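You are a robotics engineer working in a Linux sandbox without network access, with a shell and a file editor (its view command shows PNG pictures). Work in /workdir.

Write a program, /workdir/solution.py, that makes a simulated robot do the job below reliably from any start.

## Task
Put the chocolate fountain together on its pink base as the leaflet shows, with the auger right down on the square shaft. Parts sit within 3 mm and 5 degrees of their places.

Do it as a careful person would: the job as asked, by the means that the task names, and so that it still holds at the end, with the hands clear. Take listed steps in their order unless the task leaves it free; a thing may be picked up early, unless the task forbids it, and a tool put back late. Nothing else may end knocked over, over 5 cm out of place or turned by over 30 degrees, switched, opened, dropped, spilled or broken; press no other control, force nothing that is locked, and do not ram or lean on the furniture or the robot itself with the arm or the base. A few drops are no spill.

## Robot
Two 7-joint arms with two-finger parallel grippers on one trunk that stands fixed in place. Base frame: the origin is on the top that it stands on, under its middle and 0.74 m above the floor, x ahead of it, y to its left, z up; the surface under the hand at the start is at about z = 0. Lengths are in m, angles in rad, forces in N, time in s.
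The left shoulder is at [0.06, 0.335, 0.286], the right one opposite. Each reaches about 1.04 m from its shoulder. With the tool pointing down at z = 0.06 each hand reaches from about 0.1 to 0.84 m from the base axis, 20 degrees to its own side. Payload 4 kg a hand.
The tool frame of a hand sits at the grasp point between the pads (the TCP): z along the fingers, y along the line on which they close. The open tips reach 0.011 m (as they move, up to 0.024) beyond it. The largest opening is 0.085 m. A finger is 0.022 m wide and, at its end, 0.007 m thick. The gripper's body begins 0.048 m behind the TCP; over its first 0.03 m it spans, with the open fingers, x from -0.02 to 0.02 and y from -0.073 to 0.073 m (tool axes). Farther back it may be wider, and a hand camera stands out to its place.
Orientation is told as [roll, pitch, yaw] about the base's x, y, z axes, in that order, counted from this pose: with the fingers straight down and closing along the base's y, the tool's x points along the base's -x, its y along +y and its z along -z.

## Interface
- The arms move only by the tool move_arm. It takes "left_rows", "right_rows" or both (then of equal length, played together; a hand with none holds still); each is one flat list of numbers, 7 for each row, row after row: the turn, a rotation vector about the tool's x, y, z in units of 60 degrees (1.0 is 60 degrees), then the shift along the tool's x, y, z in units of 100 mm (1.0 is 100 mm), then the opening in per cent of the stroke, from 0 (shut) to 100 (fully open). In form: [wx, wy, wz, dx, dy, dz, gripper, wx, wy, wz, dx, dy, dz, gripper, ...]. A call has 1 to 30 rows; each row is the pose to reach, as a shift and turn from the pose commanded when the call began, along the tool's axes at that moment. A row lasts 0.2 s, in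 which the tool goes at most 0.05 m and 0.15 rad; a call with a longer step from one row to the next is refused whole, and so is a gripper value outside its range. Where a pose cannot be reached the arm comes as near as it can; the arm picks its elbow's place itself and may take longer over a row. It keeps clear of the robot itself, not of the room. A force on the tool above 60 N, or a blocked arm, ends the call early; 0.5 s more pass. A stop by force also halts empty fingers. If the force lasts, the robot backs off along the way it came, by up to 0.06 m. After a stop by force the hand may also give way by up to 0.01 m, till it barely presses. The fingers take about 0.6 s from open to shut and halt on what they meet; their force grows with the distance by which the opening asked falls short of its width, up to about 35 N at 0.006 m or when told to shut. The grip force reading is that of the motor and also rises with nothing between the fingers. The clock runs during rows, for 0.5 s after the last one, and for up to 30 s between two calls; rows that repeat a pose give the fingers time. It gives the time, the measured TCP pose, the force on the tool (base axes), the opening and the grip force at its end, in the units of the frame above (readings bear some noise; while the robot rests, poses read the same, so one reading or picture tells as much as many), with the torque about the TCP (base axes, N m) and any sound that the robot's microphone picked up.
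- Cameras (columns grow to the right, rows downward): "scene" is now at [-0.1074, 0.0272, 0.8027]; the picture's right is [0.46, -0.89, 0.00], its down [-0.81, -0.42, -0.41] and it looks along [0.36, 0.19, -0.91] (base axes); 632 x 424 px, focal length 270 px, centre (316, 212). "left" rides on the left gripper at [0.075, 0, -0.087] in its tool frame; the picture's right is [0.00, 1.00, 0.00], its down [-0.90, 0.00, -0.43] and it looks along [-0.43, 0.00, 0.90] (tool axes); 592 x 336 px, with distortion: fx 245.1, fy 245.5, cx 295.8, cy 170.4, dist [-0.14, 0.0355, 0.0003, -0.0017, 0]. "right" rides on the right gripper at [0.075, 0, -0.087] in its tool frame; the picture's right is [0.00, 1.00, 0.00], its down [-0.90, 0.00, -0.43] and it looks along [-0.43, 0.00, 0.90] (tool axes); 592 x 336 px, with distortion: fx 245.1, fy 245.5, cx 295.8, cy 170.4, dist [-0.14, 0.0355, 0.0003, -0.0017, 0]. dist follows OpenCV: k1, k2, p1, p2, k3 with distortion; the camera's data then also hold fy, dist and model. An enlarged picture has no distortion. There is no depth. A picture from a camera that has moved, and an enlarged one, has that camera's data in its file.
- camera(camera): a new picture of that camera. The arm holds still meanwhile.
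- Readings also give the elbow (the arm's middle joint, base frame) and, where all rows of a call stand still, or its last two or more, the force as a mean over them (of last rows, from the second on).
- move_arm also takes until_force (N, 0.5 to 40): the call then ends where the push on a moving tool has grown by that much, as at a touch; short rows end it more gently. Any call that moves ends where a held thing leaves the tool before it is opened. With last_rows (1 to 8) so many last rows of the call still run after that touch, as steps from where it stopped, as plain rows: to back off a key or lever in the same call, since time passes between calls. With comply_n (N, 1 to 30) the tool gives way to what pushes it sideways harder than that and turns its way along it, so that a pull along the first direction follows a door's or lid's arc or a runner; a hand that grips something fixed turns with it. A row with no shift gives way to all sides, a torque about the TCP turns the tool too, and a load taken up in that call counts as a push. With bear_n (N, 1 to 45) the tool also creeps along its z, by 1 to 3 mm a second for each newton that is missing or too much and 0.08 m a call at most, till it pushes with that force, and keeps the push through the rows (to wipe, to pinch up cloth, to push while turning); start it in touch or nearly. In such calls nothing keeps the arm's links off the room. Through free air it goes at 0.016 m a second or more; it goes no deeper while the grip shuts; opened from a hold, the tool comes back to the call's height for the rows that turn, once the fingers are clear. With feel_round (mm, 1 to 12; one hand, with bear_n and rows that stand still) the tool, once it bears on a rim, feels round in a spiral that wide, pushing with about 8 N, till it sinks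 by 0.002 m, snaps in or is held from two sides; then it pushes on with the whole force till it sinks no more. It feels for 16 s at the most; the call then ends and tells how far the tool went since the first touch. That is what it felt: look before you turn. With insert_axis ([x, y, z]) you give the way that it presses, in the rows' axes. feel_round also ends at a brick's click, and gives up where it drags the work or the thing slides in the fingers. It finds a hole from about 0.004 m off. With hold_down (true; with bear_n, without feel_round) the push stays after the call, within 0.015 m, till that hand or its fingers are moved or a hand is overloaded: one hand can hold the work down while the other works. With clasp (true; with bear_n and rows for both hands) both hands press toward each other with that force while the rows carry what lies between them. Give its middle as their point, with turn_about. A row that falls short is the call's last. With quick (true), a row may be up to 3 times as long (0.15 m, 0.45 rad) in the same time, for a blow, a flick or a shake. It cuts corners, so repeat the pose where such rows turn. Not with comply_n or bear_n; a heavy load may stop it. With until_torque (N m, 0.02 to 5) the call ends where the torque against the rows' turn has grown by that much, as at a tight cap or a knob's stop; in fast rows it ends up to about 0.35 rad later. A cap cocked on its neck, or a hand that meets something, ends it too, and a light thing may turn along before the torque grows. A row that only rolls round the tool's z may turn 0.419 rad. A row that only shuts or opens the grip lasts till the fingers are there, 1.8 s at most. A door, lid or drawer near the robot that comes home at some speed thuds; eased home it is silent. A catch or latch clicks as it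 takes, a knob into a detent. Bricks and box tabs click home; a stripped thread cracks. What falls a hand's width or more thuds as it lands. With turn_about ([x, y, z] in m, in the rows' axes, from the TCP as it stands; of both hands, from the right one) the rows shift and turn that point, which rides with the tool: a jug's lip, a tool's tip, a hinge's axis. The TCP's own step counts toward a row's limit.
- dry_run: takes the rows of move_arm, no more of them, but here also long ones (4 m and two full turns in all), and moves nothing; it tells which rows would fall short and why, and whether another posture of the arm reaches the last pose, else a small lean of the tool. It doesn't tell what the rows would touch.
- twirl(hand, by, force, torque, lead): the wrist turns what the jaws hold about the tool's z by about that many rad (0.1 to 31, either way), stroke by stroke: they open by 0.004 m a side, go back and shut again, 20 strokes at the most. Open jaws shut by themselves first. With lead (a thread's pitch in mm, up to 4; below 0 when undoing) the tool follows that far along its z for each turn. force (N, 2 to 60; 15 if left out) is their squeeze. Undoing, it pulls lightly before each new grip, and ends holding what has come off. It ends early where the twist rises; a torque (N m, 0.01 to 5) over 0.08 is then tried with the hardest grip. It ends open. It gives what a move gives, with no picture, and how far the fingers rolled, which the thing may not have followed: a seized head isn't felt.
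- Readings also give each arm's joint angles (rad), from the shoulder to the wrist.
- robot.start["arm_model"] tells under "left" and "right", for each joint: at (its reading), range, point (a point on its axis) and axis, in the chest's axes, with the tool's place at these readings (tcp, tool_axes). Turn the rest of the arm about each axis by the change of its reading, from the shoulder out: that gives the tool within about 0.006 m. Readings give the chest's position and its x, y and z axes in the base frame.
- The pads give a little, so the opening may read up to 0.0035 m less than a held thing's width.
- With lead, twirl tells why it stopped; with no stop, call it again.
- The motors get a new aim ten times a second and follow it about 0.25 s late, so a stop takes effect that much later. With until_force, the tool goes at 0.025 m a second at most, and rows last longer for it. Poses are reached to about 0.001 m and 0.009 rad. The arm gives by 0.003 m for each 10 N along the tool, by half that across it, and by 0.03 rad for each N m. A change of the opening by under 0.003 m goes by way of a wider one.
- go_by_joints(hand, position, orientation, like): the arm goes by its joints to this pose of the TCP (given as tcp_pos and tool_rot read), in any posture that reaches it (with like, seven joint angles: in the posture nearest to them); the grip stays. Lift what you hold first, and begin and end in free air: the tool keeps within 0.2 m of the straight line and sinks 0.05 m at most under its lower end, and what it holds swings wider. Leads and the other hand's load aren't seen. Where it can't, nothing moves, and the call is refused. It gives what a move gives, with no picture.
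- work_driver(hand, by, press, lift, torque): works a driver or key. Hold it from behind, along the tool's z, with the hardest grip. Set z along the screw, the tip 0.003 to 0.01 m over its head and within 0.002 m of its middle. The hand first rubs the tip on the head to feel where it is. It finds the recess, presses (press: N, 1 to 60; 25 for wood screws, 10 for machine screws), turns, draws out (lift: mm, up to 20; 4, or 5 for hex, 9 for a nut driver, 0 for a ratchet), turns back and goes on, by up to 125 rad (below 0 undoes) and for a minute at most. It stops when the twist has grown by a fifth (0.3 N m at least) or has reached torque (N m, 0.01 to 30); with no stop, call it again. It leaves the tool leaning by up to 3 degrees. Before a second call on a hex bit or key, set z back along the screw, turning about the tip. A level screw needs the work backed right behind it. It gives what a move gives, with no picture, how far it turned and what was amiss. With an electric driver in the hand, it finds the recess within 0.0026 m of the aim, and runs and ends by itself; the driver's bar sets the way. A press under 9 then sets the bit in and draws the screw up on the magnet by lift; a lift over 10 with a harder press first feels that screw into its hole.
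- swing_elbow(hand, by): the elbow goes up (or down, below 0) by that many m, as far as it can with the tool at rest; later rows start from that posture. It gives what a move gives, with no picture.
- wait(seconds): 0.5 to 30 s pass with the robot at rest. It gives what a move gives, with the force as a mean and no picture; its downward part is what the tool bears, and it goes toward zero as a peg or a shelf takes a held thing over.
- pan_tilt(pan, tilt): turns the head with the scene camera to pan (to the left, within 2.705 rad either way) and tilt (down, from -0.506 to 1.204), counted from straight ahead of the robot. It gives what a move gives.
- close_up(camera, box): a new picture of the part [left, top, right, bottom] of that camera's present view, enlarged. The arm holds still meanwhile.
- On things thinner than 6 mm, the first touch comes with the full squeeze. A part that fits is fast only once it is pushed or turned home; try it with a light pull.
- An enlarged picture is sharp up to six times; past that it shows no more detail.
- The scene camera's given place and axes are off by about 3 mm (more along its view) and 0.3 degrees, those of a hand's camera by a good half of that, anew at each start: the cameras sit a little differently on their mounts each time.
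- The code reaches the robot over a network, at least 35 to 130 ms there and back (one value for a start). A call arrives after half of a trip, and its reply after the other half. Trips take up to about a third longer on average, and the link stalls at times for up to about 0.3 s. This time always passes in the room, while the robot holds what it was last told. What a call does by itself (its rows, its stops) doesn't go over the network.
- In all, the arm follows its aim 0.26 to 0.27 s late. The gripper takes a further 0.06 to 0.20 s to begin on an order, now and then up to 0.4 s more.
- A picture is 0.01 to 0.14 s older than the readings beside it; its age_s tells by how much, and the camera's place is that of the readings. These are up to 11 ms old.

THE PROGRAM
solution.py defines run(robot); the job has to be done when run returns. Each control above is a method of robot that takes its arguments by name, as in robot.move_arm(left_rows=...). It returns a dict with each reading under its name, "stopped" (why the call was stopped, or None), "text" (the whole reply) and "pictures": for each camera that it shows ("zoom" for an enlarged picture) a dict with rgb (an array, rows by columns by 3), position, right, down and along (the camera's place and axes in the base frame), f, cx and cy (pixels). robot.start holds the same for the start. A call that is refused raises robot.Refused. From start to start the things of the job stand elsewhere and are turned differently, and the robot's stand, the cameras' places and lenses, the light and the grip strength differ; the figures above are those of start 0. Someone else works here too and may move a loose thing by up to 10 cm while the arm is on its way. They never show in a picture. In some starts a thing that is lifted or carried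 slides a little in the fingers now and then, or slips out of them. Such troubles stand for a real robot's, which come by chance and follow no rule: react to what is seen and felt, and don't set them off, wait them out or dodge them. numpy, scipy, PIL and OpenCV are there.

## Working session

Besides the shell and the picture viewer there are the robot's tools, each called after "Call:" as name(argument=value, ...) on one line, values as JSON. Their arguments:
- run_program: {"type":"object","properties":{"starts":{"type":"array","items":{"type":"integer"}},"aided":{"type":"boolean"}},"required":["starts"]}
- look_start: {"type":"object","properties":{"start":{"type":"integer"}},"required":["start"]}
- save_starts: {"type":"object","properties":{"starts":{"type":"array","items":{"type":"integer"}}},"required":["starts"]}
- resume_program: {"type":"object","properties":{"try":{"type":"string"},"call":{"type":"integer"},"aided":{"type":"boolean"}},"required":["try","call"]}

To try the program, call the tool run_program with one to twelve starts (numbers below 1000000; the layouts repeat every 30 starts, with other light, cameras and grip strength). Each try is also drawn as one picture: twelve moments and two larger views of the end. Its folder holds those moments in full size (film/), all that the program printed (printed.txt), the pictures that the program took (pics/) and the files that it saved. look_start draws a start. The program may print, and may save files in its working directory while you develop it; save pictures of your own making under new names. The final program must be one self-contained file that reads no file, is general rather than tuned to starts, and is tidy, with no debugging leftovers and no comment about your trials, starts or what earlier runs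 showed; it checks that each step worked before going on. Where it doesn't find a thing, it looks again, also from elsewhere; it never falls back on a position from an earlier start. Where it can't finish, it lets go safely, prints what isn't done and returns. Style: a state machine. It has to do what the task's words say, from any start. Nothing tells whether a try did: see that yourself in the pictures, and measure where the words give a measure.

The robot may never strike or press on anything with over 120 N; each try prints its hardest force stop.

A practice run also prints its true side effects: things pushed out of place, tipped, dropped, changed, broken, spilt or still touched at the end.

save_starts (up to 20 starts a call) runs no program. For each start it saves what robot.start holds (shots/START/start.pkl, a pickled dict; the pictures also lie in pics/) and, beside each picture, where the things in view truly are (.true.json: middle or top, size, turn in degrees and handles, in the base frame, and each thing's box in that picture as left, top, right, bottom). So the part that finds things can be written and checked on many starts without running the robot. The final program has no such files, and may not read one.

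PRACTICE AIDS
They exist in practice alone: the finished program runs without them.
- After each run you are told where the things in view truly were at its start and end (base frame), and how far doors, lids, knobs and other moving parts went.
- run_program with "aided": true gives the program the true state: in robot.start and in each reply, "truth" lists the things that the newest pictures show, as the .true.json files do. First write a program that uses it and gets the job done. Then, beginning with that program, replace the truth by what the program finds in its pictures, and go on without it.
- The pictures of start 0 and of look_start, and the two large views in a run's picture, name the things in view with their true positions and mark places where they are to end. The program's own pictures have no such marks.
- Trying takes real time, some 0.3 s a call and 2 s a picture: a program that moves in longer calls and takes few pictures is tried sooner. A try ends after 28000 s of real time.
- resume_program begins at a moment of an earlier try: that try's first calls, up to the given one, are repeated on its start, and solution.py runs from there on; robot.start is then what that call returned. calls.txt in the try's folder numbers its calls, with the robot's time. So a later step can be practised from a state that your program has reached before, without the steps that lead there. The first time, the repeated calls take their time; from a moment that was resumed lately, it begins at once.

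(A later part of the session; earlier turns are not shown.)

```bash
cd /workdir; cmp solution.py runs/048_start300/solution.py && cmp solution.py dev/final_v11.py && echo same; python - <<'EOF'
import glob,cv2,numpy as np,re
ims=[]
for d in sorted(glob.glob('runs/048_*')):
    im=cv2.resize(cv2.imread(sorted(glob.glob(d+'/film/*.png'))[-1]),(474,318)); cv2.putText(im,d[-3:],(5,22),0,.7,(0,255,255),2); ims.append(im)
    L=[l.split() for l in open(d+'/calls.txt')]; s=''.join({'move_arm':'m','go_by_joints':'g','close_up':'z'}.get(l[3],'?') for l in L)
    print(d[5:]); [print('     ',m.start(),L[m.start()][1],s[max(0,m.start()-30):m.end()+6]) for m in re.finditer('z{6,}',s) if m.start()>60]
cv2.imwrite('pics/a.png',np.vstack([np.hstack(ims[i:i+4]) for i in(0,4,8)]))
EOF
grep -n "#" solution.py | grep -v "\-\-\-\-" | cut -c1-150 | head -50
```

```text
same
048_start300
      135 306.8 mmzzgggggggzmgggzmmzmzmmmmmmggzzzzzzzzzzzzzzzzzggzgzg
      178 401.1 zzzzggzgzgzzmgzmmzmmmzggmmmgggzzzzzzzzzzzzzzzzggzggz
048_start301
      77 152.7 ggzgzgzgzzzmggzmmzmzzzzmmmmmggzzzzzzzzzzzggzzgg
      139 270.3 zmmmmmmzzggggzmggzmmzmzmmmmmggzzzzzzzzzzzzzzzzzzzzzggzzgz
048_start302
048_start303
      135 225.8 ggzzzzggzzzzggggzzzzggggzzzzggzzzzzzzzzzzzzzzggzgzg
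      432 998.6 mmzzmmmmmmmmmmmmmzzzmggzmmzmggzzzzzzzzzggzzgz
048_start304
048_start306
048_start307
048_start308
048_start309
      205 465.3 mmmzzmmmmmmmmmzzzmgggggggzmgggzzzzzzzzggzmgg
048_start311
048_start312
048_start313
      305 530.0 zggzmmmzzggggzmggzmmzmzmmmmmggzzzzzzzzzzzzzzzzzggzzgz
122:CELL = 0.25      # mm, the grain of a part's section map
123:AURA = 130       # mm, how far round a part its distances are tabled
350:# The leans (degrees) in which a part can come to rest on the table.
359:    seat: float          # where it ends
360:    entry: float         # where it begins to slip over what is there already
361:    run: float           # the last stretch above its seat, on which it has nothing to catch on
362:    play: float          # how far it may be aimed off the middle of what it goes on
363:    width: float         # between the fingers
364:    fingertip: float     # the fingers' lowest point above its foot
365:    tilts: tuple         # the least, the best and the greatest angle (degrees) between fingers and axis
366:    steady: float        # the lean (degrees) from which it still falls back on its foot
367:    waists: tuple        # where it can be pinched when it has fallen over: values for fingertip, width and wall
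368:    wall: float = 0      # if the fingers pinch only its wall, how far from its axis their tips are
369:    slack: float = 30    # by how much the fingers open wider on their way to it
491:    match: float = 0.0       # the share of its edges that the picture shows
492:    weakest: float = 0.0     # that share in the direction in which it is least
493:    cover: float = 0.0       # the share of its edges that is in view
772:    # The corners and the faces of the leaflet's stand, and the head camera's pole as rods.
781:        self.extent = None      # how far the table reaches from its middle, across and along
959:HOVER = 0.09         # how far behind a grasp the hand begins to reach for it
960:SAG = 0.017          # how far a part may slide down in the fingers
961:OVER = 0.03          # how far above the stack a part arrives
962:LANDING = 0.05       # how far above the table a part arrives that is set aside
963:TWIST = 100 * DEG    # the turn within which the auger's socket must meet the square shaft
965:HEFTS = np.array([1, 1, 0.7, 0.8, 0.4, 0.5, 0.2])       # how much each joint's turn counts toward a way's length
968:WAY = 23             # poses on a flight
1188:        tipped[3::4], leans[3::4] = errand.start[:3, :3], 240      # as a last resort it is laid down as it lay
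1285:PINK = -0.34         # hues under this are the base's
1670:PATIENCE = 12        # how often a state may be entered for one part
1671:GIVE = 0.0045        # how far the opening may differ from a held part's width
1672:DRIFT = 0.007        # up to what shift of the stack only the hands' cameras are believed
1673:AWKWARD = 14         # the cost of a plan from which the part is rather first stood in a better placegrep: warning: stray \ before -
grep: warning: stray \ before -
grep: warning: stray \ before -
```

View /workdir/pics/a.png

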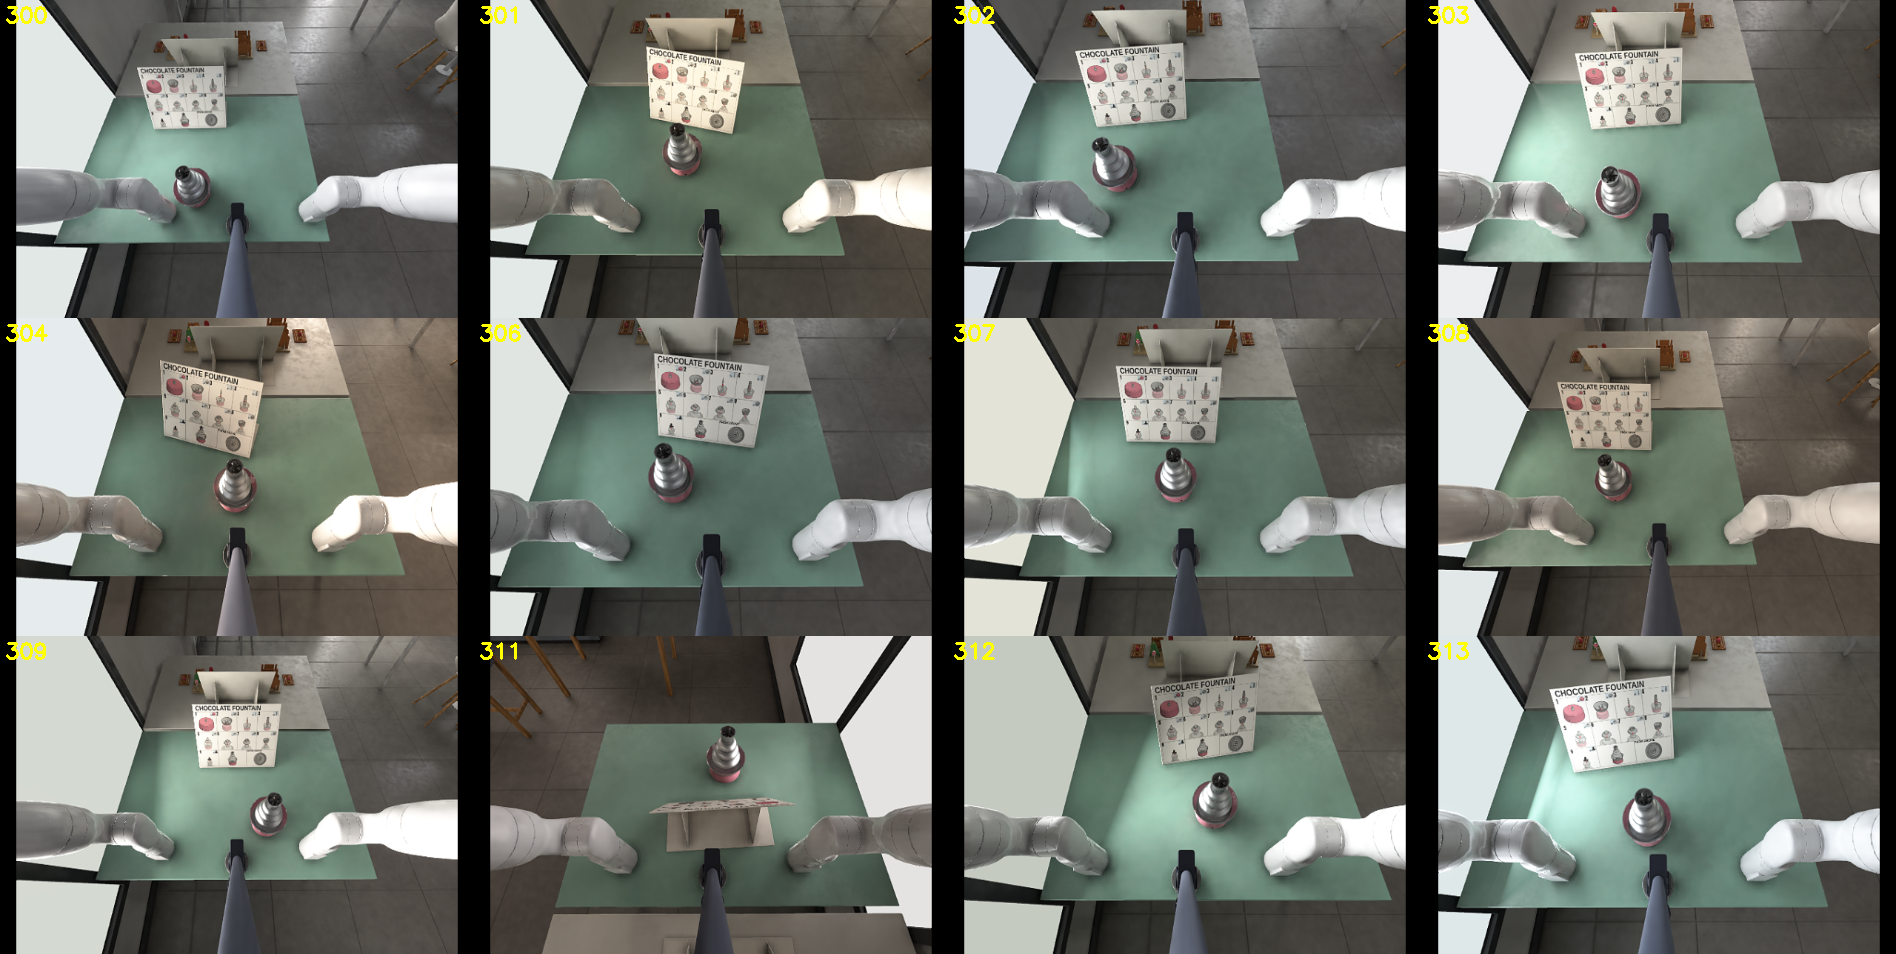

